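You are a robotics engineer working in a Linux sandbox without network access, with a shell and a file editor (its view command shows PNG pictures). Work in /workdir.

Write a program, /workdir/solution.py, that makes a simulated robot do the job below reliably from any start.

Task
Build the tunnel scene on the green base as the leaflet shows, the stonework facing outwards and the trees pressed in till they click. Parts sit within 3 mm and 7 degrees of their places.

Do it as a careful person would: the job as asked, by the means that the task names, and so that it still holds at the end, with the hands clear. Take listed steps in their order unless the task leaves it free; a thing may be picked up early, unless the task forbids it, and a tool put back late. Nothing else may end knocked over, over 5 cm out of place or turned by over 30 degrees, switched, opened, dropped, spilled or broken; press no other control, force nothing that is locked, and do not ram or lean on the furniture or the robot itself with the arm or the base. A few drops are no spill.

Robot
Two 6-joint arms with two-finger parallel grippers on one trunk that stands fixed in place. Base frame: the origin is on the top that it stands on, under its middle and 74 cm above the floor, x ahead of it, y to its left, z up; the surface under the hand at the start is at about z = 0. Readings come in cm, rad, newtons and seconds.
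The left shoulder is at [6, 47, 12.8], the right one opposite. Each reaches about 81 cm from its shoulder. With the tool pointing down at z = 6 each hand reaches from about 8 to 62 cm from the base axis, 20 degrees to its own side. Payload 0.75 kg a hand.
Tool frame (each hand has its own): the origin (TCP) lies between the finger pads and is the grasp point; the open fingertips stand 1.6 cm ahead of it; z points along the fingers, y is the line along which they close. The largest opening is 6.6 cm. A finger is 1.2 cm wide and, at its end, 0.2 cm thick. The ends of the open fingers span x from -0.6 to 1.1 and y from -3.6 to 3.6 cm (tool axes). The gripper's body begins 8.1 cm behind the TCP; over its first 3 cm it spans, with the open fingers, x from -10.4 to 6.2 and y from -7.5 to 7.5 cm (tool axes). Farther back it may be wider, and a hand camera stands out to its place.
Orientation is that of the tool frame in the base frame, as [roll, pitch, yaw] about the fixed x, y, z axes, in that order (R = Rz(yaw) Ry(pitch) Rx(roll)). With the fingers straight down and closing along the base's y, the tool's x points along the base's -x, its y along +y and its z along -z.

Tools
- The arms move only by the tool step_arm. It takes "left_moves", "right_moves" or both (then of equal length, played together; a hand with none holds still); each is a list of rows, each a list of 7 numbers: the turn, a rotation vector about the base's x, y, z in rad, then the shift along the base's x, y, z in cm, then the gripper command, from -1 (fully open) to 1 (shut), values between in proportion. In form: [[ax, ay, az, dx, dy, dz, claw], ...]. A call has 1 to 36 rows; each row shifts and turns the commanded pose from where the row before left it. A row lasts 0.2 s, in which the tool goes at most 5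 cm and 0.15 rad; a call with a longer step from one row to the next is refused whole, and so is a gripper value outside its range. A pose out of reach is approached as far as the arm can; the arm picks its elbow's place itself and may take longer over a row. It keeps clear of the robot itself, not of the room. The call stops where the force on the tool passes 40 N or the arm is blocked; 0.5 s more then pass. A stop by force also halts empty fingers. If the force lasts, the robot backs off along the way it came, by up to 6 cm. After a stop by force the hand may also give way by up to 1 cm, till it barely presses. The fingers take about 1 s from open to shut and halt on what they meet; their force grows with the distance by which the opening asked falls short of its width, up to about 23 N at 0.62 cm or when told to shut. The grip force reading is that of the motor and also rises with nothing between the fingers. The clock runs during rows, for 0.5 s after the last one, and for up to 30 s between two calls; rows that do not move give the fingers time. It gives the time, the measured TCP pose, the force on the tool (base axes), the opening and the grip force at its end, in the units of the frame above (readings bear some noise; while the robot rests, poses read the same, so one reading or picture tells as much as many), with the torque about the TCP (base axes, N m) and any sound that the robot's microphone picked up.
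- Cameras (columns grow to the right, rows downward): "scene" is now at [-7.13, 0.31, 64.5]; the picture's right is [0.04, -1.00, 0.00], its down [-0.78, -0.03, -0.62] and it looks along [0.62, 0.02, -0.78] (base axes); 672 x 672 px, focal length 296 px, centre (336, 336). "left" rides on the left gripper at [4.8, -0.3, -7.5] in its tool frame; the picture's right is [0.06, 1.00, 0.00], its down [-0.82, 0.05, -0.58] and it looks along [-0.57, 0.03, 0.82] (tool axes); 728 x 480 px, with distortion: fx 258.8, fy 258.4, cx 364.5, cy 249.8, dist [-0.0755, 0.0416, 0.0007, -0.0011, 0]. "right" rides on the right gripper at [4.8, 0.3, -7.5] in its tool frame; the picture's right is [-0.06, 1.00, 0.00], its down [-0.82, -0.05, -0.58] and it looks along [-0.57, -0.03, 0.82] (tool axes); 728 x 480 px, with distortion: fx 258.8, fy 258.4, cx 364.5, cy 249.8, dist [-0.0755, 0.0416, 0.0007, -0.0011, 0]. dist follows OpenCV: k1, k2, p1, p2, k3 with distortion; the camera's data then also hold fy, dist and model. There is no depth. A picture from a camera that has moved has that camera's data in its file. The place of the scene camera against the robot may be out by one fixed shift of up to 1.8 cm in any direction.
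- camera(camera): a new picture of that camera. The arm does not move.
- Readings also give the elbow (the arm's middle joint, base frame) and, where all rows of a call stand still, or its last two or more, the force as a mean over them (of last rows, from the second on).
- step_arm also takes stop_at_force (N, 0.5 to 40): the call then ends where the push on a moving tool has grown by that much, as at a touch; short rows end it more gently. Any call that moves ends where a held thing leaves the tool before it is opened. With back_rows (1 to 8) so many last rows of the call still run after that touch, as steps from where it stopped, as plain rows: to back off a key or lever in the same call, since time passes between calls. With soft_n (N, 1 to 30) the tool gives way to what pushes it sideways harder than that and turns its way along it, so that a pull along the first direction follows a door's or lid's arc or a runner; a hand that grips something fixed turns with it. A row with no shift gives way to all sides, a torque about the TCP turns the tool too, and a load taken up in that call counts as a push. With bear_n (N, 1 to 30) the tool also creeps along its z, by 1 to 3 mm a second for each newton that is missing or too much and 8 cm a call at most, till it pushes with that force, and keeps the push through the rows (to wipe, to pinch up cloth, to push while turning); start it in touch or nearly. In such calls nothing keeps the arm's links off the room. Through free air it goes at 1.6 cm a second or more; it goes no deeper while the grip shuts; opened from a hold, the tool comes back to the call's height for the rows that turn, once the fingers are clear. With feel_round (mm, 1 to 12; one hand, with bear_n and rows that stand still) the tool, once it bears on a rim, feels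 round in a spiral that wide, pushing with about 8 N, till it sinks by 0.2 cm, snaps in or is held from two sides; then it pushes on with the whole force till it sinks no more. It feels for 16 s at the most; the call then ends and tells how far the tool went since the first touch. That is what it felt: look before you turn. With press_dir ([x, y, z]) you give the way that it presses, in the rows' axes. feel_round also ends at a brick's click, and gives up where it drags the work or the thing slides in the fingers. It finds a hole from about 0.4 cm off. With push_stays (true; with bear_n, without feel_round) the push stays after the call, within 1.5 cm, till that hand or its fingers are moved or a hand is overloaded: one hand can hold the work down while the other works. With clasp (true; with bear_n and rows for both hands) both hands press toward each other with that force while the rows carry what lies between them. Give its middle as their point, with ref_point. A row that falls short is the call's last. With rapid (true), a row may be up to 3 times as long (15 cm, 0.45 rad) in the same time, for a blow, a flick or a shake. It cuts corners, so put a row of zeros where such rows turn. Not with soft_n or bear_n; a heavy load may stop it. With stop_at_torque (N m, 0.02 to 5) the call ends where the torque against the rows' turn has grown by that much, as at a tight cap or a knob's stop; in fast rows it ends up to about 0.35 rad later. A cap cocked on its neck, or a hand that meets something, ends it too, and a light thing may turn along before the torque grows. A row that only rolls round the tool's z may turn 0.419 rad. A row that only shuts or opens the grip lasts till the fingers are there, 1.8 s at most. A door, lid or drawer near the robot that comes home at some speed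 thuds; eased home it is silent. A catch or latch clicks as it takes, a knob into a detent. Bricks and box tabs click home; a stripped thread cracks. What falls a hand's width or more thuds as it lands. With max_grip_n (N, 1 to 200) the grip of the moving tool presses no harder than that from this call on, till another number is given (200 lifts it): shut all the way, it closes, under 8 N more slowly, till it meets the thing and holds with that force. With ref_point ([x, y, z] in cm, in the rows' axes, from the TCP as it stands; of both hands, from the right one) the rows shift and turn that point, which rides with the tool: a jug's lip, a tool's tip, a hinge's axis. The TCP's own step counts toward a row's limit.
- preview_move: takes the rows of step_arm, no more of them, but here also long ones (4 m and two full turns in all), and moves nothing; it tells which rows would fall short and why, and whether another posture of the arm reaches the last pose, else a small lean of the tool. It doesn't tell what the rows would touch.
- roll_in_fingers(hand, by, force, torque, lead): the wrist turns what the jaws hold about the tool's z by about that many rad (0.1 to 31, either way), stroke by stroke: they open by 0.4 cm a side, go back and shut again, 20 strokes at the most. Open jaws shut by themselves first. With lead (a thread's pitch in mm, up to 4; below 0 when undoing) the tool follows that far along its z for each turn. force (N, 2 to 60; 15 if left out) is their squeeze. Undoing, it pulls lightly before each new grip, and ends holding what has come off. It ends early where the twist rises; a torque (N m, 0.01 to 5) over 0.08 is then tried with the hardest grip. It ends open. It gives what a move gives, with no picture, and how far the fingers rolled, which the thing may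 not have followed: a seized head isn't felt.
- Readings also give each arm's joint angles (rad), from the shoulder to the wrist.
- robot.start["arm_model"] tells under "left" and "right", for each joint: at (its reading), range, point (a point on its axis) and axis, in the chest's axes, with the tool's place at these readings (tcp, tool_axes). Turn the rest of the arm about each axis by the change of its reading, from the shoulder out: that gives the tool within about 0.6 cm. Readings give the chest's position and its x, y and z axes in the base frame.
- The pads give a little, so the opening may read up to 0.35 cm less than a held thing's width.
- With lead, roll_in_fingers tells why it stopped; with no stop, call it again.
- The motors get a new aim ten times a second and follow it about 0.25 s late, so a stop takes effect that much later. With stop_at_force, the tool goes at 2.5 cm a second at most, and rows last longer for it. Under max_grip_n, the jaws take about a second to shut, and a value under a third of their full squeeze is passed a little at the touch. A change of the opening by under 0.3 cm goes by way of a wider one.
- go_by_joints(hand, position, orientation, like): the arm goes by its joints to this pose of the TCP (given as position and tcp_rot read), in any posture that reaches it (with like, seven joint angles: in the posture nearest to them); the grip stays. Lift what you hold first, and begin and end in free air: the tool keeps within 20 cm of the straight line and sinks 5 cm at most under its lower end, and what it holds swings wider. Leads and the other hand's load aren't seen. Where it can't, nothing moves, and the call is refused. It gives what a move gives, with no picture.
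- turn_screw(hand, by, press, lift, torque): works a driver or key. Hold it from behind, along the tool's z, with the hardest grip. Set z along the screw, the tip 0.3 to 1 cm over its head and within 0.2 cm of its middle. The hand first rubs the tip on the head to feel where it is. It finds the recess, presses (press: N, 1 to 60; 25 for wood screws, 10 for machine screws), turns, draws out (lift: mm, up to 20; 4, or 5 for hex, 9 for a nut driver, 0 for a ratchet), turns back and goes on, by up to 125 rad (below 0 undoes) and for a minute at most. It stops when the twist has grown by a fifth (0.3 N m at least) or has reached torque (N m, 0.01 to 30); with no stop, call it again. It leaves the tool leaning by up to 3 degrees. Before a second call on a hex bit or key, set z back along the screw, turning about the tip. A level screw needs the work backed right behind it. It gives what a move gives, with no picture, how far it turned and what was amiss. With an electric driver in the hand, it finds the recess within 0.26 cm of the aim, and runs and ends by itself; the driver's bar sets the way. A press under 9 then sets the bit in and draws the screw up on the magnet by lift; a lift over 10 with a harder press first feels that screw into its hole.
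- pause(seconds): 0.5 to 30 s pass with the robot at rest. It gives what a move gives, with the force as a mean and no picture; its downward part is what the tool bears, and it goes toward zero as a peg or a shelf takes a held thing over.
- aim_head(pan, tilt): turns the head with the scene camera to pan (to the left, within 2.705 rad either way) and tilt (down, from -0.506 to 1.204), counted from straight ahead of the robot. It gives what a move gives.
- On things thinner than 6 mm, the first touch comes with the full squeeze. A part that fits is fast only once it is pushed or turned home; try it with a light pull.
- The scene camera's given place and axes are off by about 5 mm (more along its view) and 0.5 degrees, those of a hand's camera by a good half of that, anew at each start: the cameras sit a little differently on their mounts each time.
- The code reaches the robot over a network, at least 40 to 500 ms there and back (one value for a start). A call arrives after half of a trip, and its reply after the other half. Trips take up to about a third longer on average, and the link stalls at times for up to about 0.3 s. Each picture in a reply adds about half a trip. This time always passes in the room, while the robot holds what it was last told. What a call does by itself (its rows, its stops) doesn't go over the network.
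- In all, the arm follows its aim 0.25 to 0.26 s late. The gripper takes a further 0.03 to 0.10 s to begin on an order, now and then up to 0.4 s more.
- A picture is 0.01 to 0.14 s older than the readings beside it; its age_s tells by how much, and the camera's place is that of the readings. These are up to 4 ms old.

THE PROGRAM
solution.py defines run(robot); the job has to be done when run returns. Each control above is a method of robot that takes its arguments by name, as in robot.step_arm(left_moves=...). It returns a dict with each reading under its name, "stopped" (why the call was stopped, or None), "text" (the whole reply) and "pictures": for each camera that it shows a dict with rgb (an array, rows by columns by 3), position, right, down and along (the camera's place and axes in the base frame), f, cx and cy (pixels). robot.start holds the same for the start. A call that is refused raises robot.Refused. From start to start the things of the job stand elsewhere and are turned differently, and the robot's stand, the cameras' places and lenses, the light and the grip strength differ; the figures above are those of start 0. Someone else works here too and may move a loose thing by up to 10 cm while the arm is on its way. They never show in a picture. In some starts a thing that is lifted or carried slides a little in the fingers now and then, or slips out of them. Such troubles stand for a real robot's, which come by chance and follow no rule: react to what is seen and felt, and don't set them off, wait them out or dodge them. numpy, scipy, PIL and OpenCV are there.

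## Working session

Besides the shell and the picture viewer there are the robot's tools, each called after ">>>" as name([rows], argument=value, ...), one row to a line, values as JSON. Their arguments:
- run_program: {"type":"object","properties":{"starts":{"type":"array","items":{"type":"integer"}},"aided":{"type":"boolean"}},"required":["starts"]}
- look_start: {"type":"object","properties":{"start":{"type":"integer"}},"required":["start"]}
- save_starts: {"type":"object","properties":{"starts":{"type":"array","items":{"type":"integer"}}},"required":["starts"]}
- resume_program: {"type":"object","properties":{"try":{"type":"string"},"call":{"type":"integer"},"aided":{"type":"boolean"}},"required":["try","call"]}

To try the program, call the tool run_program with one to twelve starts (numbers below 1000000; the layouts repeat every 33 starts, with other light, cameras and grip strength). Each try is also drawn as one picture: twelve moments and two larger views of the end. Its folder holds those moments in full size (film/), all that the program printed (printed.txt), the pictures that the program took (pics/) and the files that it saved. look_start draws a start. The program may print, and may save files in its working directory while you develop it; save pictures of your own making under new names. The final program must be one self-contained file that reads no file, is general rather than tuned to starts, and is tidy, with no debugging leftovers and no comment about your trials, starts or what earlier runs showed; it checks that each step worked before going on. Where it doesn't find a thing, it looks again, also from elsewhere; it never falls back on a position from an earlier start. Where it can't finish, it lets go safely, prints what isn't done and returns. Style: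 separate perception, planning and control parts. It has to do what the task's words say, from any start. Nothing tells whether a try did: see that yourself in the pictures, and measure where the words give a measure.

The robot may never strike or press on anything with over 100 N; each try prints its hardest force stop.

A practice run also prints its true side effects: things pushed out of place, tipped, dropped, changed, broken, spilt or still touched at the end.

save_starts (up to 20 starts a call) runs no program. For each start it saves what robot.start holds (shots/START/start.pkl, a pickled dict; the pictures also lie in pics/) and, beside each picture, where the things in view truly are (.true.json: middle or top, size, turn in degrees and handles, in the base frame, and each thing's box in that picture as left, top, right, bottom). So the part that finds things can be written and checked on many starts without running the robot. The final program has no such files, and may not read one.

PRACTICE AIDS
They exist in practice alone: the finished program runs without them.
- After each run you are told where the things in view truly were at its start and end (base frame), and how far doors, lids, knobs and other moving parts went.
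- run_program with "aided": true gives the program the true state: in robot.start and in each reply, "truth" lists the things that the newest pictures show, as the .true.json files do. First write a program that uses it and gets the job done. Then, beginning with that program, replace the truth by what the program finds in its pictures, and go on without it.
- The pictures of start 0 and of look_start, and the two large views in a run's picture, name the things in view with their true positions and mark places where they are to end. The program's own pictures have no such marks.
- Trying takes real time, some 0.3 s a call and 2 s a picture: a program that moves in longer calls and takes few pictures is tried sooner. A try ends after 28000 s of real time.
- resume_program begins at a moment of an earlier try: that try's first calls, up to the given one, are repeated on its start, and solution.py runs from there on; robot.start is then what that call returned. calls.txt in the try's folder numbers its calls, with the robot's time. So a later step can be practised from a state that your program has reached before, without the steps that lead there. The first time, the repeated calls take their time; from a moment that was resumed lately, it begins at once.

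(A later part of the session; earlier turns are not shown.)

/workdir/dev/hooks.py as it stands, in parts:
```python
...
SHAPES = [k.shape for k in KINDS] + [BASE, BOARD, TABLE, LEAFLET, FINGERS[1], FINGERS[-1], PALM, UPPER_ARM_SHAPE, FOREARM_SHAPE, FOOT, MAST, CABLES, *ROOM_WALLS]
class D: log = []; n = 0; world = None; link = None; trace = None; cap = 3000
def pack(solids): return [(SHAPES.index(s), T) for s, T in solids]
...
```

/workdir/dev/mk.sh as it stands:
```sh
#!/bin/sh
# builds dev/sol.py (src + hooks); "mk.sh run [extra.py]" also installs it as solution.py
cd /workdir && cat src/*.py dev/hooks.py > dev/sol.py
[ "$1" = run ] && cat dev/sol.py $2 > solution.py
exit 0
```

View /workdir/v/a.png

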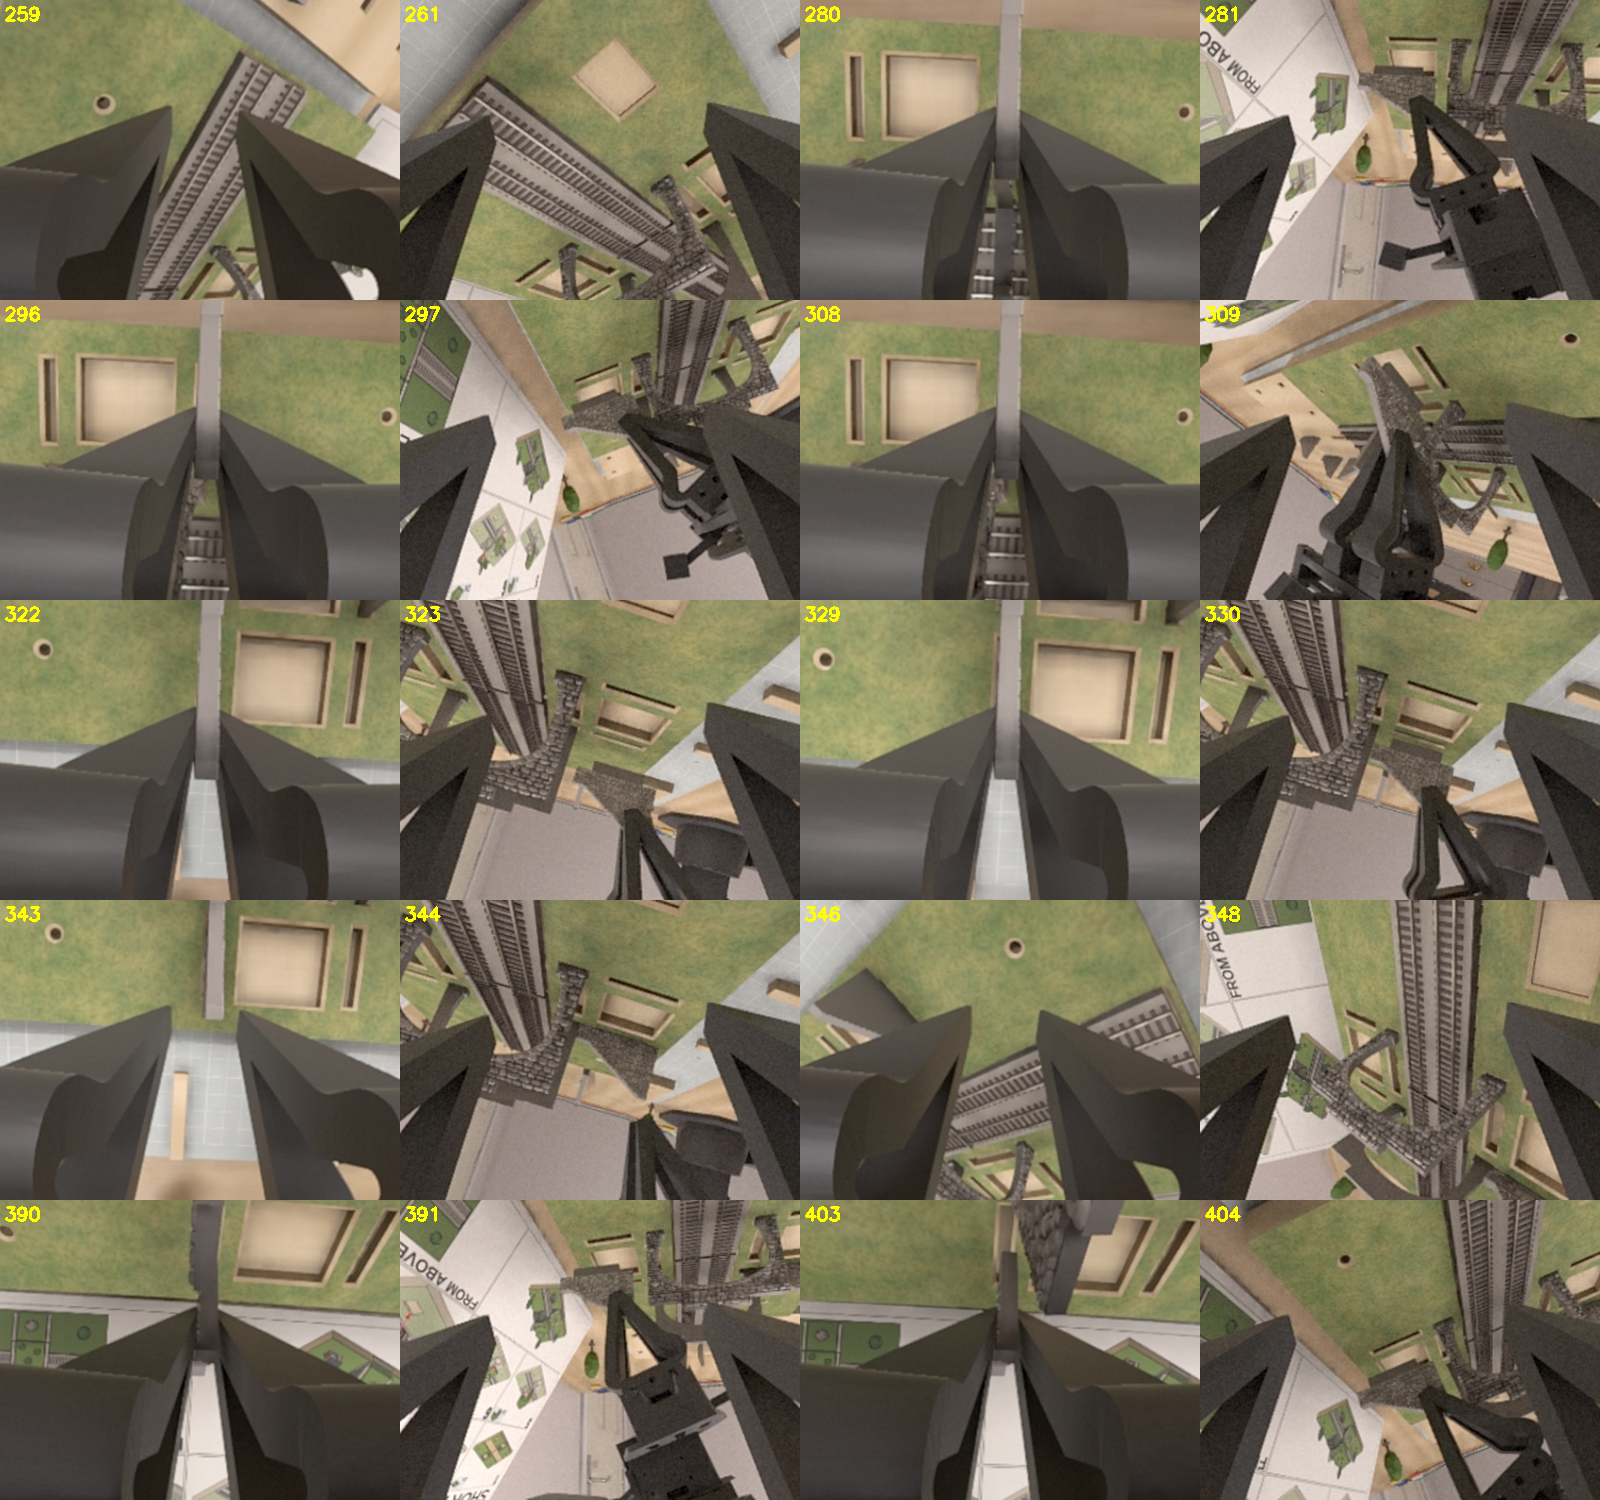

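```bash
cd /workdir/dev; sed -i 's/cap = 3000/cap = 4000/' hooks.py; ./mk.sh run
```

```text
(no output)
```

>>> resume_program(try="032_start1019", call=549, aided=true)

```text
start 1019: the program ran to its end; ended at 2228 s after 593 calls; force stops 0; side effects: none; picture: runs/034_start1019/film.png
truly, at the start (base frame, cm): scenic base middle [29.1, -0.5, 2.2], turned -90.0 degrees; double track middle [13.2, -0.5, 2.3], turned -90.0 degrees; painted portal middle [38.0, 24.0, 5.3], turned -90.0 degrees; painted left-hand wall middle [28.0, 28.0, 3.8], turned -90.0 degrees; painted right-hand wall middle [28.0, 20.0, 3.8], turned -90.0 degrees; grassy slope middle [20.7, -38.8, 3.5], turned -155.0 degrees; double track middle [13.2, -24.5, 2.3], turned -90.0 degrees; painted portal middle [33.0, 24.0, 5.3], turned -90.0 degrees; painted left-hand wall middle [23.0, 28.0, 3.8], turned -90.0 degrees; painted right-hand wall middle [23.0, 20.0, 3.8], turned -90.0 degrees; grassy slope middle [20.8, -21.8, 4.6], turned -79.0 degrees; hollow hill middle [40.4, -36.2, 5.3], turned 173.0 degrees; lineside hut middle [30.9, -25.3, 2.5], turned 51.0 degrees; model tree middle [8.4, 18.1, 3.5], turned 53.0 degrees; model tree middle [17.9, 36.3, 1.3], turned -40.0 degrees; model tree middle [6.6, 9.3, 3.5], turned 159.0 degrees
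truly, at the end (base frame, cm): scenic base middle [29.1, -0.5, 2.2], turned -90.0 degrees; double track middle [29.1, -7.9, 3.5], turned -90.0 degrees; painted portal middle [29.0, 2.9, 6.3], turned -180.0 degrees; painted left-hand wall middle [21.5, -3.9, 4.8], turned 0.0 degrees; painted right-hand wall middle [21.5, 3.0, 4.8], turned -180.0 degrees; grassy slope middle [21.4, -0.5, 6.1], turned -90.0 degrees; double track middle [29.1, 7.0, 3.5], turned 90.0 degrees; painted portal middle [29.1, -3.9, 6.3], turned 0.0 degrees; painted left-hand wall middle [36.6, 3.0, 4.8], turned 180.0 degrees; painted right-hand wall middle [36.7, -3.9, 4.8], turned 0.0 degrees; grassy slope middle [36.8, -0.5, 6.1], turned 90.0 degrees; hollow hill middle [29.0, -0.5, 7.3], turned -90.0 degrees; lineside hut middle [22.8, -11.0, 4.4], turned -90.0 degrees; model tree middle [36.6, 11.0, 6.0], turned 97.0 degrees; model tree middle [22.1, 10.0, 6.0], turned 117.0 degrees; model tree middle [36.9, -12.5, 6.0], turned 117.0 degrees
VERDICT OK 0
1 setbacks t 2227 cpu 156 mem 159 pics 170
```

```bash
cd /workdir; grep "slope\|SETBACK" runs/034_start1019/trace.txt | cut -c1-190 | head -24; cat src/*.py > solution.py; cp solution.py snap/v035.py; diff snap/v032.py snap/v035.py; awk 'length>120' solution.py; grep -c "truth\|pickle\|hooks" solution.py
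```

```text
 1164    found slope [ 33.51 -11.94   1.53] [ 62.51 123.02 -13.24] agr 0.75 sup 0.86 spill 0.00 pat 1.00 ext 312
 1211    found slope [0.03 7.72 0.  ] [   0.67   -0.33 -179.77] agr 0.66 sup 0.79 spill 0.07 pat 1.00 ext 196
 1288    measure slope [39] agr 0.77 sup 0.91 spill 0.04 pat 1.00 ext 69 [ 0.04  0.01  0.01  0.17  0.05 -0.16]
 1313    measure slope [40, 41] agr 0.77 sup 0.79 spill 0.06 pat 1.00 ext 192 [ 0.03 -0.17  0.15 -2.71  0.6   0.66]
 1322    measure slope [42, 43] agr 0.74 sup 0.82 spill 0.07 pat 1.00 ext 192 [-0.01 -0.01  0.01 -0.13  0.12 -0.09]
 1331    measure slope [44, 45] agr 0.73 sup 0.82 spill 0.07 pat 1.00 ext 189 [ 0.01  0.03 -0.01 -0.    0.05  0.06]
 1342    measure slope [46, 47] agr 0.79 sup 0.88 spill 0.05 pat 1.00 ext 228 [-0.14  0.1  -0.04 -0.52  0.66  0.22]
 1387 SETBACK the left-hand wall has slipped in the fingers 
 1462 plan slope [0.  7.7] ('right', 0, 'from', array([ -0.05, -15.98,  -1.34]), 'to', array([-0.01,  7.7 ,  0.01]), 'tilt 7', 'call', 179)
 1468    measure slope [63] agr 0.83 sup 0.89 spill 0.00 pat 1.00 ext 124 [-0.02  0.06 -0.12  0.72 -0.41 -0.21]
 1490    measure slope [64, 65] agr 0.75 sup 0.85 spill 0.02 pat 1.00 ext 198 [ 0.1   0.06  0.13  1.05 -1.22 -0.15]
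 1494    measure slope [66, 67] agr 0.64 sup 0.81 spill 0.02 pat 1.00 ext 195 [ 0.01 -0.05 -0.03 -0.15 -0.01  0.05]
 1503    measure slope [68, 69] agr 0.67 sup 0.73 spill 0.00 pat 1.00 ext 121 [-0.03 -0.01 -0.02 -0.62 -0.12  0.1 ]
 1512    measure slope [70, 71] agr 0.75 sup 0.68 spill 0.05 pat 1.00 ext 84 [-0.06  0.09 -0.04  0.21 -0.03 -0.26]
 1522    measure slope [72, 73] agr 0.72 sup 0.83 spill 0.06 pat 1.00 ext 141 [ 0.02 -0.02 -0.01  0.18 -0.17  0.14]
 1533 plan slope [ 0.  -7.7] ('right', 18, 'from', array([ 33.51, -11.94,   1.53]), 'to', array([ 11.5 , -28.73,  -0.5 ]), 'tilt 53', 'call', 220)
 1546    measure slope [75] agr 0.83 sup 0.85 spill 0.00 pat 1.00 ext 142 [ 0.03 -0.05  0.04 -0.19 -0.27  0.28]
 1572    measure slope [76, 77] agr 0.65 sup 0.87 spill 0.00 pat 1.00 ext 281 [ 0.05  0.11 -0.03  4.1  -0.69 -1.18]
 1580    measure slope [78, 79] agr 0.67 sup 0.88 spill 0.00 pat 1.00 ext 282 [ 0.02 -0.03 -0.03  0.09 -0.17 -0.09]
 1588    measure slope [80, 81] agr 0.65 sup 0.87 spill 0.00 pat 1.00 ext 282 [-0.01  0.02  0.01  1.11  0.19 -0.01]
 1598    measure slope [82, 83] agr 0.70 sup 0.89 spill 0.00 pat 1.00 ext 306 [-0.06  0.02 -0.02 -0.12 -0.35  0.08]
 1612 plan slope [ 0.  -7.7] ('right', 1, 'from', array([ 11.49, -28.81,  -0.52]), 'to', array([ 0.  , -7.69,  0.02]), 'tilt 60', 'call', 256)
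 1618    measure slope [85] agr 0.65 sup 0.79 spill 0.00 pat 1.00 ext 165 [-0.02  0.03 -0.03 -0.28 -0.2   0.25]
 1639    measure slope [86, 87] agr 0.70 sup 0.64 spill 0.02 pat 1.00 ext 248 [ 0.06 -0.09 -0.11 -0.52 -0.49 -0.28]
322c322
<     tabs = [(TURF, box(2, 0.4, (-TAB, 0)) + (0, 4.25 * side, 0)) for side in SIDES]
---
>     tabs = [(STONE, box(2, 0.4, (-TAB, 0)) + (0, 4.25 * side, 0)) for side in SIDES]
332c332
<     return Shape([(TURF, wedge), (TURF, box(2, 1.8, (-TAB, 0))), (STONE, rock - 0.2 * Y)])
---
>     return Shape([(TURF, wedge), (STONE, box(2, 1.8, (-TAB, 0))), (STONE, rock - 0.2 * Y)])
428a429,430
>     tab = [Grip((x * side, y * side, -0.58), axis, width, 4, beyond=0.15)
>            for x, y, axis, width in ((0, 1.1, X, 4.0), (1.3, 0, Y, 3.6)) for side in SIDES]
431c433
<                 grips=rock + [Grip((0, 0.8, 1.8), X, 5.76, 1)], rests=[Z, X, -X, -Y])
---
>                 grips=rock + [Grip((0, 0.8, 1.8), X, 5.76, 1)] + tab, rests=[Z, X, -X, -Y])
958c960,962
<     areas = np.bincount(Skin(shape).materials, length(Skin(shape).areas))
---
>     """The materials that make up much of a shape's surface, its tabs aside."""
>     skin = Skin(shape)
>     areas = np.bincount(skin.materials, length(skin.areas) * (skin.points[:, 2] > -0.1))
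0
```

```bash
cd /workdir; grep "wall\|SETBACK\|plan" runs/034_start1019/trace.txt | cut -c1-190 | head -24
```

```text
 1124    found right-hand wall [-3.51 -7.65 -0.03] [ -0.9    0.75 -89.29] agr 0.81 sup 0.87 spill 0.02 pat 0.72 ext 162
 1124    weigh  right-hand wall [-3.51 -7.65 -0.03] 0.72 -> 0.72
 1124    found left-hand wall [ 3.37 -7.64 -0.01] [ 0.5   0.53 90.4 ] agr 0.79 sup 0.92 spill 0.00 pat 0.46 ext 169
 1124    weigh  left-hand wall [ 3.37 -7.64 -0.01] 0.46 -> 0.46
 1147    found left-hand wall [-3.52  6.68  0.68] [  5.96  10.26 -83.12] agr 0.66 sup 0.86 spill 0.01 pat 2.00 ext 84
 1147    weigh  left-hand wall [-3.52  6.68  0.68] 2.00 -> 2.00
 1211    found right-hand wall [ 3.42  7.66 -0.01] [-0.21 -0.37 89.89] agr 0.81 sup 0.89 spill 0.00 pat 0.05 ext 83
 1211    weigh  right-hand wall [ 3.42  7.66 -0.01] 0.05 -> 0.05
 1243    measure left-hand wall [32, 33] agr 0.91 sup 0.89 spill 0.02 pat 0.54 ext 46 [-0.01 -0.   -0.01 -0.01  0.07  0.01]
 1243    weigh  left-hand wall [ 3.36 -7.64 -0.02] 0.54 -> 1.00
 1243    measure right-hand wall [32, 33] none None
 1256    measure right-hand wall [34, 35] agr 0.87 sup 0.84 spill 0.00 pat 1.05 ext 105 [ 0.02 -0.01 -0.01  0.06 -0.15 -0.07]
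 1256    weigh  right-hand wall [ 3.44  7.65 -0.02] 1.05 -> 1.10
 1264    measure right-hand wall [36, 37] agr 0.66 sup 0.45 spill 0.01 pat 0.29 ext 29 [ 0.01  0.   -0.   -0.02 -0.01 -0.03]
 1274 plan left-hand wall [-3.4   7.58] ('right', 0, 'from', array([0.03, 7.72, 0.  ]), 'to', array([  0. , -16. ,  -1.4]), 'tilt 8', 'call', 85)
 1353 plan left-hand wall [-3.4   7.58] ('left', 1, 'from', array([-3.52,  6.68,  0.68]), 'to', array([-3.41,  7.57,  0.01]), 'tilt 15', 'call', 125)
 1362    measure left-hand wall [49] agr 0.86 sup 0.94 spill 0.04 pat 0.00 ext 56 [ 0.1   0.15 -0.11 -1.02 -2.7  -5.91]
 1387    measure left-hand wall [50, 51] agr 0.75 sup 0.70 spill 0.04 pat 0.42 ext 108 [-0.01  0.67 -0.66 -9.32  0.12 -0.01]
 1387 SETBACK the left-hand wall has slipped in the fingers 
 1387 plan left-hand wall [-3.4   7.58] ('left', 1, 'from', array([-3.41,  6.84,  0.57]), 'to', array([-3.4 ,  7.58,  0.01]), 'tilt 6', 'call', 139)
 1400    measure left-hand wall [52, 53] agr 0.76 sup 0.68 spill 0.02 pat 0.53 ext 108 [ 0.    0.01 -0.01 -0.04 -0.09  0.01]
 1412    measure left-hand wall [54, 55] agr 0.69 sup 0.67 spill 0.01 pat 0.40 ext 107 [ 0.02  0.03 -0.03 -0.    0.01 -0.05]
 1424    measure left-hand wall [56, 57] agr 0.63 sup 0.40 spill 0.01 pat 0.31 ext 89 [-0.04 -0.01 -0.01 -0.05 -0.01  0.05]
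 1435    measure left-hand wall [58, 59] agr 0.63 sup 0.76 spill 0.00 pat 0.60 ext 127 [-0.04  0.02 -0.02  0.01  0.38 -0.22]
```

>>> run_program(starts=[1023,1024,1025,1026,1027,1028,1029,1030,1031,1032,1033,1034], aided=false)

```text
start 1023: the program ran to its end; ended at 1909 s after 966 calls; force stops 0; side effects: none; picture: runs/035_start1023/film.png
truly, at the start (base frame, cm): scenic base middle [39.1, -0.5, 2.2], turned -90.0 degrees; double track middle [23.2, -0.5, 2.3], turned -90.0 degrees; painted portal middle [48.0, 24.0, 5.3], turned -90.0 degrees; painted left-hand wall middle [38.0, 28.0, 3.8], turned -90.0 degrees; painted right-hand wall middle [38.0, 20.0, 3.8], turned -90.0 degrees; grassy slope middle [31.5, -21.0, 4.6], turned -90.0 degrees; double track middle [23.2, -24.5, 2.3], turned -90.0 degrees; painted portal middle [43.0, 24.0, 5.3], turned -90.0 degrees; painted left-hand wall middle [33.0, 28.0, 3.8], turned -90.0 degrees; painted right-hand wall middle [33.0, 20.0, 3.8], turned -90.0 degrees; grassy slope middle [41.3, -39.9, 3.5], turned -8.0 degrees; hollow hill middle [40.8, -20.1, 5.9], turned -89.0 degrees; lineside hut middle [17.5, -19.5, 1.4], turned -29.0 degrees; model tree middle [17.4, 34.6, 3.5], turned -137.0 degrees; model tree middle [16.8, -8.2, 3.5], turned -97.0 degrees; model tree middle [17.6, 17.2, 3.5], turned -16.0 degrees
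truly, at the end (base frame, cm): scenic base middle [39.1, -0.5, 2.2], turned -90.0 degrees; double track middle [39.1, 7.0, 3.5], turned -90.0 degrees; painted portal middle [39.1, 3.0, 6.3], turned 180.0 degrees; painted left-hand wall middle [31.5, -3.8, 4.8], turned 0.0 degrees; painted right-hand wall middle [31.5, 3.0, 4.8], turned 180.0 degrees; grassy slope middle [31.4, -0.5, 6.1], turned -90.0 degrees; double track middle [39.0, -7.9, 3.5], turned -90.0 degrees; painted portal middle [39.1, -3.8, 6.3], turned 0.0 degrees; painted left-hand wall middle [46.7, 3.0, 4.8], turned -180.0 degrees; grassy slope middle [46.8, -0.5, 6.1], turned 90.0 degrees; hollow hill middle [39.1, -0.5, 7.3], turned -90.0 degrees; lineside hut middle [32.9, -10.9, 4.4], turned -90.0 degrees; model tree middle [32.1, 10.0, 6.0], turned -138.0 degrees; model tree middle [46.9, -12.5, 6.0], turned -121.0 degrees; model tree middle [46.6, 11.0, 6.0], turned 7.0 degrees; red lead middle [32.1, 62.4, 0.2]
Setback: the hill has met something on its way in
Setback: the hill has met something on its way in
Setback: the hill has met something on its way in
Setback: the hill has met something on its way in

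start 1024: the program ran to its end; ended at 1972 s after 869 calls; force stops 0; side effects: none; picture: runs/035_start1024/film.png
truly, at the start (base frame, cm): scenic base middle [29.1, -0.5, 2.2], turned -90.0 degrees; double track middle [13.2, -0.5, 2.3], turned -90.0 degrees; painted portal middle [38.0, 24.0, 5.3], turned -90.0 degrees; painted left-hand wall middle [28.0, 28.0, 3.8], turned -90.0 degrees; painted right-hand wall middle [28.0, 20.0, 3.8], turned -90.0 degrees; grassy slope middle [16.3, -37.2, 3.5], turned -5.0 degrees; double track middle [13.2, -24.5, 2.3], turned -90.0 degrees; painted portal middle [33.0, 24.0, 5.3], turned -90.0 degrees; painted left-hand wall middle [23.0, 28.0, 3.8], turned -90.0 degrees; painted right-hand wall middle [23.0, 20.0, 3.8], turned -90.0 degrees; grassy slope middle [21.5, -29.5, 4.6], turned -90.0 degrees; hollow hill middle [33.6, -27.1, 5.9], turned -168.0 degrees; lineside hut middle [32.1, -38.3, 1.4], turned -38.0 degrees; model tree middle [44.2, 28.8, 3.5], turned -103.0 degrees; model tree middle [1.3, 32.9, 1.3], turned 150.0 degrees; model tree middle [7.2, 5.6, 3.5], turned -106.0 degrees
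truly, at the end (base frame, cm): scenic base middle [29.1, -0.5, 2.2], turned -90.0 degrees; double track middle [29.1, -7.9, 3.5], turned -90.0 degrees; painted portal middle [29.0, 2.9, 6.3], turned -180.0 degrees; painted left-hand wall middle [21.5, -3.9, 4.8], turned 0.0 degrees; painted right-hand wall middle [36.6, -3.9, 4.8], turned 0.0 degrees; grassy slope middle [21.4, -0.5, 6.1], turned -90.0 degrees; double track middle [29.0, 6.9, 3.5], turned 90.0 degrees; painted portal middle [29.1, -3.9, 6.3], turned 0.0 degrees; painted left-hand wall middle [36.7, 3.0, 4.8], turned -180.0 degrees; painted right-hand wall middle [21.5, 2.9, 4.8], turned 180.0 degrees; grassy slope middle [36.7, -0.5, 6.1], turned 90.0 degrees; hollow hill middle [29.1, -0.5, 7.3], turned -90.0 degrees; lineside hut middle [22.9, -11.0, 4.4], turned -90.0 degrees; model tree middle [36.6, 11.0, 6.0], turned -148.0 degrees; model tree middle [22.1, 10.0, 6.0], turned -32.0 degrees; model tree middle [36.9, -12.5, 6.0], turned -30.0 degrees
Setback: the track has shifted
Setback: the track has shifted

start 1025: the program ran to its end; ended at 1343 s after 697 calls; force stops 0; side effects: none; picture: runs/035_start1025/film.png
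truly, at the start (base frame, cm): scenic base middle [29.1, 4.5, 2.2], turned -90.0 degrees; double track middle [13.2, 4.5, 2.3], turned -90.0 degrees; painted portal middle [38.0, 29.0, 5.3], turned -90.0 degrees; painted left-hand wall middle [28.0, 33.0, 3.8], turned -90.0 degrees; painted right-hand wall middle [28.0, 25.0, 3.8], turned -90.0 degrees; grassy slope middle [21.5, -16.0, 4.6], turned -90.0 degrees; double track middle [13.2, -19.5, 2.3], turned -90.0 degrees; painted portal middle [33.0, 29.0, 5.3], turned -90.0 degrees; painted left-hand wall middle [23.0, 33.0, 3.8], turned -90.0 degrees; painted right-hand wall middle [23.0, 25.0, 3.8], turned -90.0 degrees; grassy slope middle [25.3, -33.8, 3.5], turned -76.0 degrees; hollow hill middle [31.7, -23.2, 5.9], turned 173.0 degrees; lineside hut middle [4.4, -16.6, 1.4], turned -92.0 degrees; model tree middle [46.7, 31.7, 3.5], turned 110.0 degrees; model tree middle [29.2, 42.0, 3.5], turned 88.0 degrees; model tree middle [4.0, 27.6, 3.5], turned -95.0 degrees
truly, at the end (base frame, cm): scenic base middle [29.1, 4.5, 2.2], turned -90.0 degrees; double track middle [29.1, 12.0, 3.5], turned -90.0 degrees; painted portal middle [29.1, 7.9, 6.3], turned -180.0 degrees; painted left-hand wall middle [21.5, 1.1, 4.8], turned 0.0 degrees; painted right-hand wall middle [21.5, 7.9, 4.8], turned -180.0 degrees; grassy slope middle [21.4, 4.5, 6.1], turned -89.0 degrees; double track middle [29.1, -3.0, 3.5], turned -90.0 degrees; painted portal middle [29.1, 1.1, 6.3], turned 0.0 degrees; painted left-hand wall middle [36.7, 8.0, 4.8], turned -180.0 degrees; painted right-hand wall middle [36.7, 1.1, 4.8], turned 1.0 degrees; grassy slope middle [36.8, 4.5, 6.1], turned 90.0 degrees; hollow hill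 middle [29.1, 4.5, 7.3], turned -90.0 degrees; lineside hut middle [22.9, -6.0, 4.4], turned -90.0 degrees; model tree middle [22.1, 15.0, 6.0], turned -17.0 degrees; model tree middle [36.9, -7.5, 6.0], turned 79.0 degrees; model tree middle [36.6, 16.0, 6.0], turned -39.0 degrees

start 1026: the program ran to its end; ended at 1957 s after 903 calls; force stops 0; side effects: none; picture: runs/035_start1026/film.png
truly, at the start (base frame, cm): scenic base middle [34.1, 9.5, 2.2], turned -90.0 degrees; double track middle [18.2, 9.5, 2.3], turned -90.0 degrees; painted portal middle [43.0, 34.0, 5.3], turned -90.0 degrees; painted left-hand wall middle [33.0, 38.0, 3.8], turned -90.0 degrees; painted right-hand wall middle [33.0, 30.0, 3.8], turned -90.0 degrees; grassy slope middle [11.0, -2.4, 3.5], turned -15.0 degrees; double track middle [18.2, -14.5, 2.3], turned -90.0 degrees; painted portal middle [38.0, 34.0, 5.3], turned -90.0 degrees; painted left-hand wall middle [28.0, 38.0, 3.8], turned -90.0 degrees; painted right-hand wall middle [28.0, 30.0, 3.8], turned -90.0 degrees; grassy slope middle [29.8, -23.1, 4.6], turned 77.0 degrees; hollow hill middle [35.4, -12.8, 5.9], turned -171.0 degrees; lineside hut middle [44.1, -22.3, 2.5], turned -12.0 degrees; model tree middle [6.9, 32.5, 1.3], turned -15.0 degrees; model tree middle [12.2, 16.7, 3.5], turned 72.0 degrees; model tree middle [16.3, 22.5, 2.4], turned 157.0 degrees
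truly, at the end (base frame, cm): scenic base middle [34.1, 9.5, 2.2], turned -90.0 degrees; double track middle [34.0, 17.0, 3.5], turned -90.0 degrees; painted portal middle [34.1, 12.9, 6.3], turned -180.0 degrees; painted right-hand wall middle [26.5, 13.0, 4.8], turned -180.0 degrees; grassy slope middle [41.7, 9.6, 6.1], turned 90.0 degrees; double track middle [34.1, 2.0, 3.5], turned -90.0 degrees; painted portal middle [34.1, 6.1, 6.3], turned 0.0 degrees; painted left-hand wall middle [26.5, 6.1, 4.8], turned 0.0 degrees; painted right-hand wall middle [41.7, 6.1, 4.8], turned 0.0 degrees; grassy slope middle [26.4, 9.5, 6.1], turned -90.0 degrees; hollow hill middle [34.1, 9.6, 7.3], turned -90.0 degrees; lineside hut middle [27.9, -1.0, 4.4], turned -90.0 degrees; model tree middle [41.5, 21.0, 6.0], turned 43.0 degrees; model tree middle [41.9, -2.5, 6.0], turned 157.0 degrees; model tree middle [27.0, 20.0, 6.0], turned 117.0 degrees; scenery work board middle [30.5, 9.5, 1.2], turned -90.0 degrees

start 1027: the program ran to its end; ended at 1466 s after 779 calls; force stops 0; side effects: none; picture: runs/035_start1027/film.png
truly, at the start (base frame, cm): scenic base middle [34.1, -0.5, 2.2], turned -90.0 degrees; double track middle [18.2, -0.5, 2.3], turned -90.0 degrees; painted portal middle [43.0, 24.0, 5.3], turned -90.0 degrees; painted left-hand wall middle [33.0, 28.0, 3.8], turned -90.0 degrees; painted right-hand wall middle [33.0, 20.0, 3.8], turned -90.0 degrees; grassy slope middle [26.5, -21.0, 4.6], turned -90.0 degrees; double track middle [18.2, -24.5, 2.3], turned -90.0 degrees; painted portal middle [38.0, 24.0, 5.3], turned -90.0 degrees; painted left-hand wall middle [28.0, 28.0, 3.8], turned -90.0 degrees; painted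 right-hand wall middle [28.0, 20.0, 3.8], turned -90.0 degrees; grassy slope middle [39.7, -36.8, 3.7], turned -34.0 degrees; hollow hill middle [39.4, -20.4, 5.9], turned -84.0 degrees; lineside hut middle [29.9, -37.1, 1.4], turned 88.0 degrees; model tree middle [13.3, 21.5, 3.5], turned -46.0 degrees; model tree middle [49.0, 31.7, 3.5], turned -20.0 degrees; model tree middle [20.5, 38.6, 3.5], turned -119.0 degrees
truly, at the end (base frame, cm): scenic base middle [34.1, -0.5, 2.2], turned -90.0 degrees; double track middle [34.1, 6.9, 3.5], turned -90.0 degrees; painted portal middle [34.1, 2.9, 6.3], turned 180.0 degrees; painted left-hand wall middle [26.5, -3.9, 4.8], turned 0.0 degrees; painted right-hand wall middle [26.5, 2.9, 4.8], turned -180.0 degrees; grassy slope middle [26.4, -0.5, 6.1], turned -90.0 degrees; double track middle [34.1, -8.0, 3.5], turned -90.0 degrees; painted portal middle [34.1, -3.9, 6.3], turned 0.0 degrees; painted left-hand wall middle [41.6, 2.9, 4.8], turned 180.0 degrees; painted right-hand wall middle [41.7, -4.0, 4.8], turned 0.0 degrees; grassy slope middle [41.8, -0.6, 6.1], turned 90.0 degrees; hollow hill middle [34.0, -0.5, 7.3], turned -90.0 degrees; lineside hut middle [27.9, -11.0, 4.4], turned -90.0 degrees; model tree middle [41.9, -12.5, 6.0], turned -36.0 degrees; model tree middle [27.1, 10.0, 6.0], turned -67.0 degrees; model tree middle [41.6, 11.0, 6.0], turned -129.0 degrees

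start 1028: the program ran to its end; ended at 1549 s after 783 calls; force stops 0; side effects: none; picture: runs/035_start1028/film.png
truly, at the start (base frame, cm): scenic base middle [29.1, 4.5, 2.2], turned -90.0 degrees; double track middle [13.2, 4.5, 2.3], turned -90.0 degrees; painted portal middle [38.0, 29.0, 5.3], turned -90.0 degrees; painted left-hand wall middle [28.0, 33.0, 3.8], turned -90.0 degrees; painted right-hand wall middle [28.0, 25.0, 3.8], turned -90.0 degrees; grassy slope middle [4.8, -13.2, 3.5], turned -80.0 degrees; double track middle [13.2, -19.5, 2.3], turned -90.0 degrees; painted portal middle [33.0, 29.0, 5.3], turned -90.0 degrees; painted left-hand wall middle [23.0, 33.0, 3.8], turned -90.0 degrees; painted right-hand wall middle [23.0, 25.0, 3.8], turned -90.0 degrees; grassy slope middle [43.0, -25.6, 4.0], turned -160.0 degrees; hollow hill middle [26.1, -16.6, 5.9], turned 112.0 degrees; lineside hut middle [8.8, -6.5, 1.4], turned 75.0 degrees; model tree middle [5.7, 12.9, 3.5], turned 43.0 degrees; model tree middle [3.8, 7.4, 3.5], turned -58.0 degrees; model tree middle [-6.0, 21.0, 1.3], turned 75.0 degrees
truly, at the end (base frame, cm): scenic base middle [29.1, 4.5, 2.2], turned -90.0 degrees; double track middle [29.1, 11.9, 3.5], turned -90.0 degrees; painted portal middle [29.1, 7.9, 6.3], turned 180.0 degrees; painted left-hand wall middle [21.5, 1.1, 4.8], turned 0.0 degrees; painted right-hand wall middle [21.5, 7.9, 4.8], turned 180.0 degrees; grassy slope middle [36.8, 4.5, 6.1], turned 90.0 degrees; double track middle [29.1, -2.9, 3.5], turned 90.0 degrees; painted portal middle [29.1, 1.1, 6.3], turned 0.0 degrees; painted left-hand wall middle [36.7, 7.9, 4.8], turned 179.0 degrees; painted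 right-hand wall middle [36.7, 1.0, 4.8], turned 0.0 degrees; grassy slope middle [21.4, 4.5, 6.1], turned -90.0 degrees; hollow hill middle [29.1, 4.5, 7.3], turned -90.0 degrees; lineside hut middle [22.9, -6.0, 4.4], turned -90.0 degrees; model tree middle [36.9, -7.5, 6.0], turned -15.0 degrees; model tree middle [36.6, 16.0, 6.0], turned -147.0 degrees; model tree middle [22.1, 15.0, 6.0], turned -48.0 degrees
Setback: the hill has slipped in the fingers
Setback: the slope has met something on its way in

start 1029: the program ran to its end; ended at 1422 s after 751 calls; force stops 0; side effects: none; picture: runs/035_start1029/film.png
truly, at the start (base frame, cm): scenic base middle [34.1, 4.5, 2.2], turned -90.0 degrees; double track middle [18.2, 4.5, 2.3], turned -90.0 degrees; painted portal middle [43.0, 29.0, 5.3], turned -90.0 degrees; painted left-hand wall middle [33.0, 33.0, 3.8], turned -90.0 degrees; painted right-hand wall middle [33.0, 25.0, 3.8], turned -90.0 degrees; grassy slope middle [26.5, -16.0, 4.6], turned -90.0 degrees; double track middle [18.2, -19.5, 2.3], turned -90.0 degrees; painted portal middle [38.0, 29.0, 5.3], turned -90.0 degrees; painted left-hand wall middle [28.0, 33.0, 3.8], turned -90.0 degrees; painted right-hand wall middle [28.0, 25.0, 3.8], turned -90.0 degrees; grassy slope middle [48.8, -25.1, 3.7], turned -23.0 degrees; hollow hill middle [39.0, -16.5, 5.9], turned -90.0 degrees; lineside hut middle [33.4, -28.0, 2.5], turned -21.0 degrees; model tree middle [12.4, 8.4, 3.5], turned 86.0 degrees; model tree middle [14.3, 19.5, 1.5], turned 41.0 degrees; model tree middle [9.1, 20.7, 3.5], turned -46.0 degrees
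truly, at the end (base frame, cm): scenic base middle [34.1, 4.5, 2.2], turned -90.0 degrees; double track middle [34.1, 11.9, 3.5], turned -90.0 degrees; painted portal middle [34.1, 7.9, 6.3], turned -180.0 degrees; painted right-hand wall middle [26.5, 7.9, 4.8], turned -180.0 degrees; grassy slope middle [41.8, 4.5, 6.1], turned 90.0 degrees; double track middle [34.1, -3.0, 3.5], turned -90.0 degrees; painted portal middle [34.1, 1.1, 6.3], turned 0.0 degrees; painted left-hand wall middle [26.5, 1.1, 4.8], turned 0.0 degrees; painted right-hand wall middle [41.7, 1.1, 4.8], turned 0.0 degrees; grassy slope middle [26.4, 4.5, 6.1], turned -90.0 degrees; hollow hill middle [34.1, 4.5, 7.3], turned -90.0 degrees; lineside hut middle [27.8, -6.0, 4.4], turned -90.0 degrees; model tree middle [41.9, -7.5, 6.0], turned 53.0 degrees; model tree middle [27.1, 15.0, 6.0], turned -26.0 degrees; model tree middle [41.6, 16.0, 6.0], turned -11.0 degrees; yellow lead middle [31.9, 65.7, 0.2]

start 1030: the program ran to its end; ended at 1468 s after 784 calls; force stops 0; side effects: none; picture: runs/035_start1030/film.png
truly, at the start (base frame, cm): scenic base middle [34.1, 4.5, 2.2], turned -90.0 degrees; double track middle [18.2, 4.5, 2.3], turned -90.0 degrees; painted portal middle [43.0, 29.0, 5.3], turned -90.0 degrees; painted left-hand wall middle [33.0, 33.0, 3.8], turned -90.0 degrees; painted right-hand wall middle [33.0, 25.0, 3.8], turned -90.0 degrees; grassy slope middle [40.2, -22.5, 4.6], turned -128.0 degrees; double track middle [18.2, -19.5, 2.3], turned -90.0 degrees; painted portal middle [38.0, 29.0, 5.3], turned -90.0 degrees; painted left-hand wall middle [28.0, 33.0, 3.8], turned -90.0 degrees; painted right-hand wall middle [28.0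, 25.0, 3.8], turned -90.0 degrees; grassy slope middle [29.8, -27.1, 4.6], turned 149.0 degrees; hollow hill middle [9.5, -19.0, 4.8], turned -167.0 degrees; lineside hut middle [17.5, -30.5, 1.4], turned 58.0 degrees; model tree middle [16.9, 38.3, 3.5], turned 37.0 degrees; model tree middle [11.0, 1.0, 3.5], turned -22.0 degrees; model tree middle [9.0, 23.1, 3.5], turned 55.0 degrees
truly, at the end (base frame, cm): scenic base middle [34.1, 4.5, 2.2], turned -90.0 degrees; double track middle [34.1, 12.0, 3.5], turned -90.0 degrees; painted portal middle [34.1, 7.9, 6.3], turned 180.0 degrees; painted left-hand wall middle [41.7, 7.9, 4.8], turned 180.0 degrees; painted right-hand wall middle [26.5, 7.9, 4.8], turned 180.0 degrees; grassy slope middle [41.8, 4.5, 6.1], turned 90.0 degrees; double track middle [34.1, -2.9, 3.5], turned 90.0 degrees; painted portal middle [34.1, 1.1, 6.3], turned 0.0 degrees; painted left-hand wall middle [26.5, 1.1, 4.8], turned 0.0 degrees; painted right-hand wall middle [41.7, 1.0, 4.8], turned 0.0 degrees; grassy slope middle [26.4, 4.5, 6.1], turned -90.0 degrees; hollow hill middle [34.1, 4.5, 7.3], turned -90.0 degrees; lineside hut middle [27.9, -6.0, 4.4], turned -90.0 degrees; model tree middle [27.1, 15.0, 6.0], turned 16.0 degrees; model tree middle [41.9, -7.5, 6.0], turned -122.0 degrees; model tree middle [41.6, 16.0, 6.0], turned 97.0 degrees
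Setback: the portal has shifted
Setback: the slope has slipped in the fingers

start 1031: the program ran to its end; ended at 1601 s after 841 calls; force stops 0; side effects: none; picture: runs/035_start1031/film.png
truly, at the start (base frame, cm): scenic base middle [34.1, -0.5, 2.2], turned -90.0 degrees; double track middle [18.2, -0.5, 2.3], turned -90.0 degrees; painted portal middle [43.0, 24.0, 5.3], turned -90.0 degrees; painted left-hand wall middle [33.0, 28.0, 3.8], turned -90.0 degrees; painted right-hand wall middle [33.0, 20.0, 3.8], turned -90.0 degrees; grassy slope middle [29.6, -38.7, 3.5], turned -94.0 degrees; double track middle [18.2, -24.5, 2.3], turned -90.0 degrees; painted portal middle [38.0, 24.0, 5.3], turned -90.0 degrees; painted left-hand wall middle [28.0, 28.0, 3.8], turned -90.0 degrees; painted right-hand wall middle [28.0, 20.0, 3.8], turned -90.0 degrees; grassy slope middle [37.7, -37.7, 3.5], turned -134.0 degrees; hollow hill middle [49.9, -33.9, 4.8], turned 10.0 degrees; lineside hut middle [35.5, -22.1, 2.5], turned 15.0 degrees; model tree middle [10.6, 17.6, 3.5], turned -70.0 degrees; model tree middle [10.1, -4.2, 3.5], turned -17.0 degrees; model tree middle [17.0, 13.8, 2.4], turned 106.0 degrees
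truly, at the end (base frame, cm): scenic base middle [34.1, -0.5, 2.2], turned -90.0 degrees; double track middle [34.1, 6.9, 3.5], turned -90.0 degrees; painted portal middle [34.1, 2.9, 6.3], turned 180.0 degrees; painted left-hand wall middle [26.5, -3.9, 4.8], turned 0.0 degrees; painted right-hand wall middle [26.5, 3.0, 4.8], turned 180.0 degrees; grassy slope middle [41.8, -0.5, 6.1], turned 89.0 degrees; double track middle [34.1, -8.0, 3.5], turned -90.0 degrees; painted portal middle [34.1, -3.9, 6.3], turned 0.0 degrees; painted left-hand wall middle [41.7, 2.9, 4.8], turned 180.0 degrees; painted right-hand wall middle [41.6, -3.9, 4.8], turned 0.0 degrees; grassy slope middle [26.4, -0.5, 6.1], turned -90.0 degrees; hollow hill middle [34.1, -0.5, 7.3], turned -90.0 degrees; lineside hut middle [27.8, -11.0, 4.4], turned -90.0 degrees; model tree middle [41.6, 11.0, 6.0], turned -32.0 degrees; model tree middle [41.9, -12.5, 6.0], turned 10.0 degrees; model tree middle [27.1, 10.0, 6.0], turned 86.0 degrees

start 1032: the program ran to its end; ended at 1387 s after 739 calls; force stops 0; side effects: none; picture: runs/035_start1032/film.png
truly, at the start (base frame, cm): scenic base middle [34.1, 4.5, 2.2], turned -90.0 degrees; double track middle [18.2, 4.5, 2.3], turned -90.0 degrees; painted portal middle [43.0, 29.0, 5.3], turned -90.0 degrees; painted left-hand wall middle [33.0, 33.0, 3.8], turned -90.0 degrees; painted right-hand wall middle [33.0, 25.0, 3.8], turned -90.0 degrees; grassy slope middle [26.8, -28.8, 4.6], turned 8.0 degrees; double track middle [18.2, -19.5, 2.3], turned -90.0 degrees; painted portal middle [38.0, 29.0, 5.3], turned -90.0 degrees; painted left-hand wall middle [28.0, 33.0, 3.8], turned -90.0 degrees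; painted right-hand wall middle [28.0, 25.0, 3.8], turned -90.0 degrees; grassy slope middle [11.1, -25.6, 3.5], turned 94.0 degrees; hollow hill middle [47.3, -28.3, 4.8], turned -26.0 degrees; lineside hut middle [40.0, -17.8, 2.5], turned 169.0 degrees; model tree middle [17.5, 38.9, 3.5], turned -46.0 degrees; model tree middle [35.1, 52.5, 1.3], turned -153.0 degrees; model tree middle [13.8, 16.2, 3.5], turned -178.0 degrees
truly, at the end (base frame, cm): scenic base middle [34.1, 4.5, 2.2], turned -90.0 degrees; double track middle [34.1, 12.0, 3.5], turned -90.0 degrees; painted portal middle [34.1, 7.9, 6.3], turned -180.0 degrees; painted left-hand wall middle [41.7, 7.9, 4.8], turned 180.0 degrees; painted right-hand wall middle [26.5, 7.9, 4.8], turned -180.0 degrees; grassy slope middle [41.8, 4.6, 6.1], turned 90.0 degrees; double track middle [34.1, -2.9, 3.5], turned -90.0 degrees; painted portal middle [34.1, 1.1, 6.3], turned 0.0 degrees; painted left-hand wall middle [26.5, 1.1, 4.8], turned 0.0 degrees; painted right-hand wall middle [41.7, 1.1, 4.8], turned 0.0 degrees; grassy slope middle [26.4, 4.5, 6.1], turned -90.0 degrees; hollow hill middle [34.1, 4.5, 7.3], turned -90.0 degrees; lineside hut middle [27.9, -6.0, 4.4], turned -90.0 degrees; model tree middle [41.6, 16.0, 6.0], turned -84.0 degrees; model tree middle [27.1, 15.0, 6.0], turned -75.0 degrees; model tree middle [41.9, -7.5, 6.0], turned 138.0 degrees
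Setback: the slope has slipped in the fingers
Setback: the tree is not where it should be

start 1033: the program ran to its end; ended at 1728 s after 846 calls; force stops 0; side effects: none; picture: runs/035_start1033/film.png
truly, at the start (base frame, cm): scenic base middle [34.1, 4.5, 2.2], turned -90.0 degrees; double track middle [18.2, 4.5, 2.3], turned -90.0 degrees; painted portal middle [43.0, 29.0, 5.3], turned -90.0 degrees; painted left-hand wall middle [33.0, 33.0, 3.8], turned -90.0 degrees; painted right-hand wall middle [33.0, 25.0, 3.8], turned -90.0 degrees; grassy slope middle [9.2, -8.9, 3.5], turned -75.0 degrees; double track middle [18.2, -19.5, 2.3], turned -90.0 degrees; painted portal middle [38.0, 29.0, 5.3], turned -90.0 degrees; painted left-hand wall middle [28.0, 33.0, 3.8], turned -90.0 degrees; painted right-hand wall middle [28.0, 25.0, 3.8], turned -90.0 degrees; grassy slope middle [29.3, -30.6, 4.0], turned 93.0 degrees; hollow hill middle [44.0, -33.8, 5.3], turned -17.0 degrees; lineside hut middle [38.5, -31.0, 1.2], turned 17.0 degrees; model tree middle [17.0, 38.6, 1.8], turned 179.0 degrees; model tree middle [31.2, 40.8, 3.5], turned 34.0 degrees; model tree middle [11.4, 3.5, 3.5], turned -94.0 degrees
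truly, at the end (base frame, cm): scenic base middle [34.1, 4.5, 2.2], turned -90.0 degrees; double track middle [34.1, 11.9, 3.5], turned 90.0 degrees; painted portal middle [34.1, 7.9, 6.3], turned -180.0 degrees; painted left-hand wall middle [41.6, 7.9, 4.8], turned 180.0 degrees; painted right-hand wall middle [26.5, 7.9, 4.8], turned -180.0 degrees; grassy slope middle [41.8, 4.5, 6.1], turned 90.0 degrees; double track middle [34.1, -3.0, 3.5], turned -90.0 degrees; painted portal middle [34.1, 1.1, 6.3], turned 0.0 degrees; painted left-hand wall middle [26.5, 1.1, 4.8], turned 0.0 degrees; painted right-hand wall middle [41.7, 1.0, 4.8], turned 0.0 degrees; grassy slope middle [26.4, 4.5, 6.1], turned -90.0 degrees; hollow hill middle [34.1, 4.5, 7.3], turned -90.0 degrees; lineside hut middle [27.9, -6.0, 4.4], turned -90.0 degrees; model tree middle [27.1, 15.0, 6.0], turned 74.0 degrees; model tree middle [41.6, 16.0, 6.0], turned 6.0 degrees; model tree middle [41.9, -7.5, 6.0], turned -117.0 degrees
Setback: stopped in row 9 (left hand): the held thing left the tool; the commanded pose is now the measured one
Setback: the track has shifted
Setback: the track has shifted

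start 1034: the program ran to its end; ended at 1650 s after 804 calls; force stops 0; side effects: none; picture: runs/035_start1034/film.png
truly, at the start (base frame, cm): scenic base middle [39.1, 4.5, 2.2], turned -90.0 degrees; double track middle [23.2, 4.5, 2.3], turned -90.0 degrees; painted portal middle [48.0, 29.0, 5.3], turned -90.0 degrees; painted left-hand wall middle [38.0, 33.0, 3.8], turned -90.0 degrees; painted right-hand wall middle [38.0, 25.0, 3.8], turned -90.0 degrees; grassy slope middle [37.2, -16.4, 4.6], turned 70.0 degrees; double track middle [23.2, -19.5, 2.3], turned -90.0 degrees; painted portal middle [43.0, 29.0, 5.3], turned -90.0 degrees; painted left-hand wall middle [33.0, 33.0, 3.8], turned -90.0 degrees; painted right-hand wall middle [33.0, 25.0, 3.8], turned -90.0 degrees; grassy slope middle [13.7, -12.3, 3.5], turned -171.0 degrees; hollow hill middle [48.9, -29.5, 5.3], turned 2.0 degrees; lineside hut middle [40.3, -33.5, 1.4], turned -54.0 degrees; model tree middle [26.1, 38.5, 3.5], turned 135.0 degrees; model tree middle [40.3, 40.6, 3.5], turned -135.0 degrees; model tree middle [21.1, 18.4, 2.4], turned 143.0 degrees
truly, at the end (base frame, cm): scenic base middle [39.0, 4.6, 2.2], turned -90.0 degrees; double track middle [39.0, 12.0, 3.5], turned -90.0 degrees; painted portal middle [39.0, 7.9, 6.3], turned -180.0 degrees; painted left-hand wall middle [31.5, 1.1, 4.8], turned 0.0 degrees; grassy slope middle [31.3, 4.6, 6.1], turned -90.0 degrees; double track middle [39.1, -2.9, 3.5], turned -90.0 degrees; painted portal middle [39.0, 1.2, 6.3], turned 1.0 degrees; painted left-hand wall middle [46.6, 8.0, 4.8], turned -179.0 degrees; painted right-hand wall middle [31.4, 8.0, 4.8], turned -180.0 degrees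; grassy slope middle [46.7, 4.7, 6.1], turned 90.0 degrees; hollow hill middle [39.0, 4.6, 7.3], turned -90.0 degrees; lineside hut middle [32.9, -6.0, 4.4], turned -89.0 degrees; model tree middle [46.4, 16.1, 6.0], turned 118.0 degrees; model tree middle [46.9, -7.4, 6.0], turned -101.0 degrees; model tree middle [31.9, 15.0, 6.0], turned 120.0 degrees; yellow lead middle [36.9, 65.7, 0.2]
Setback: the slope hasn't gone in
```

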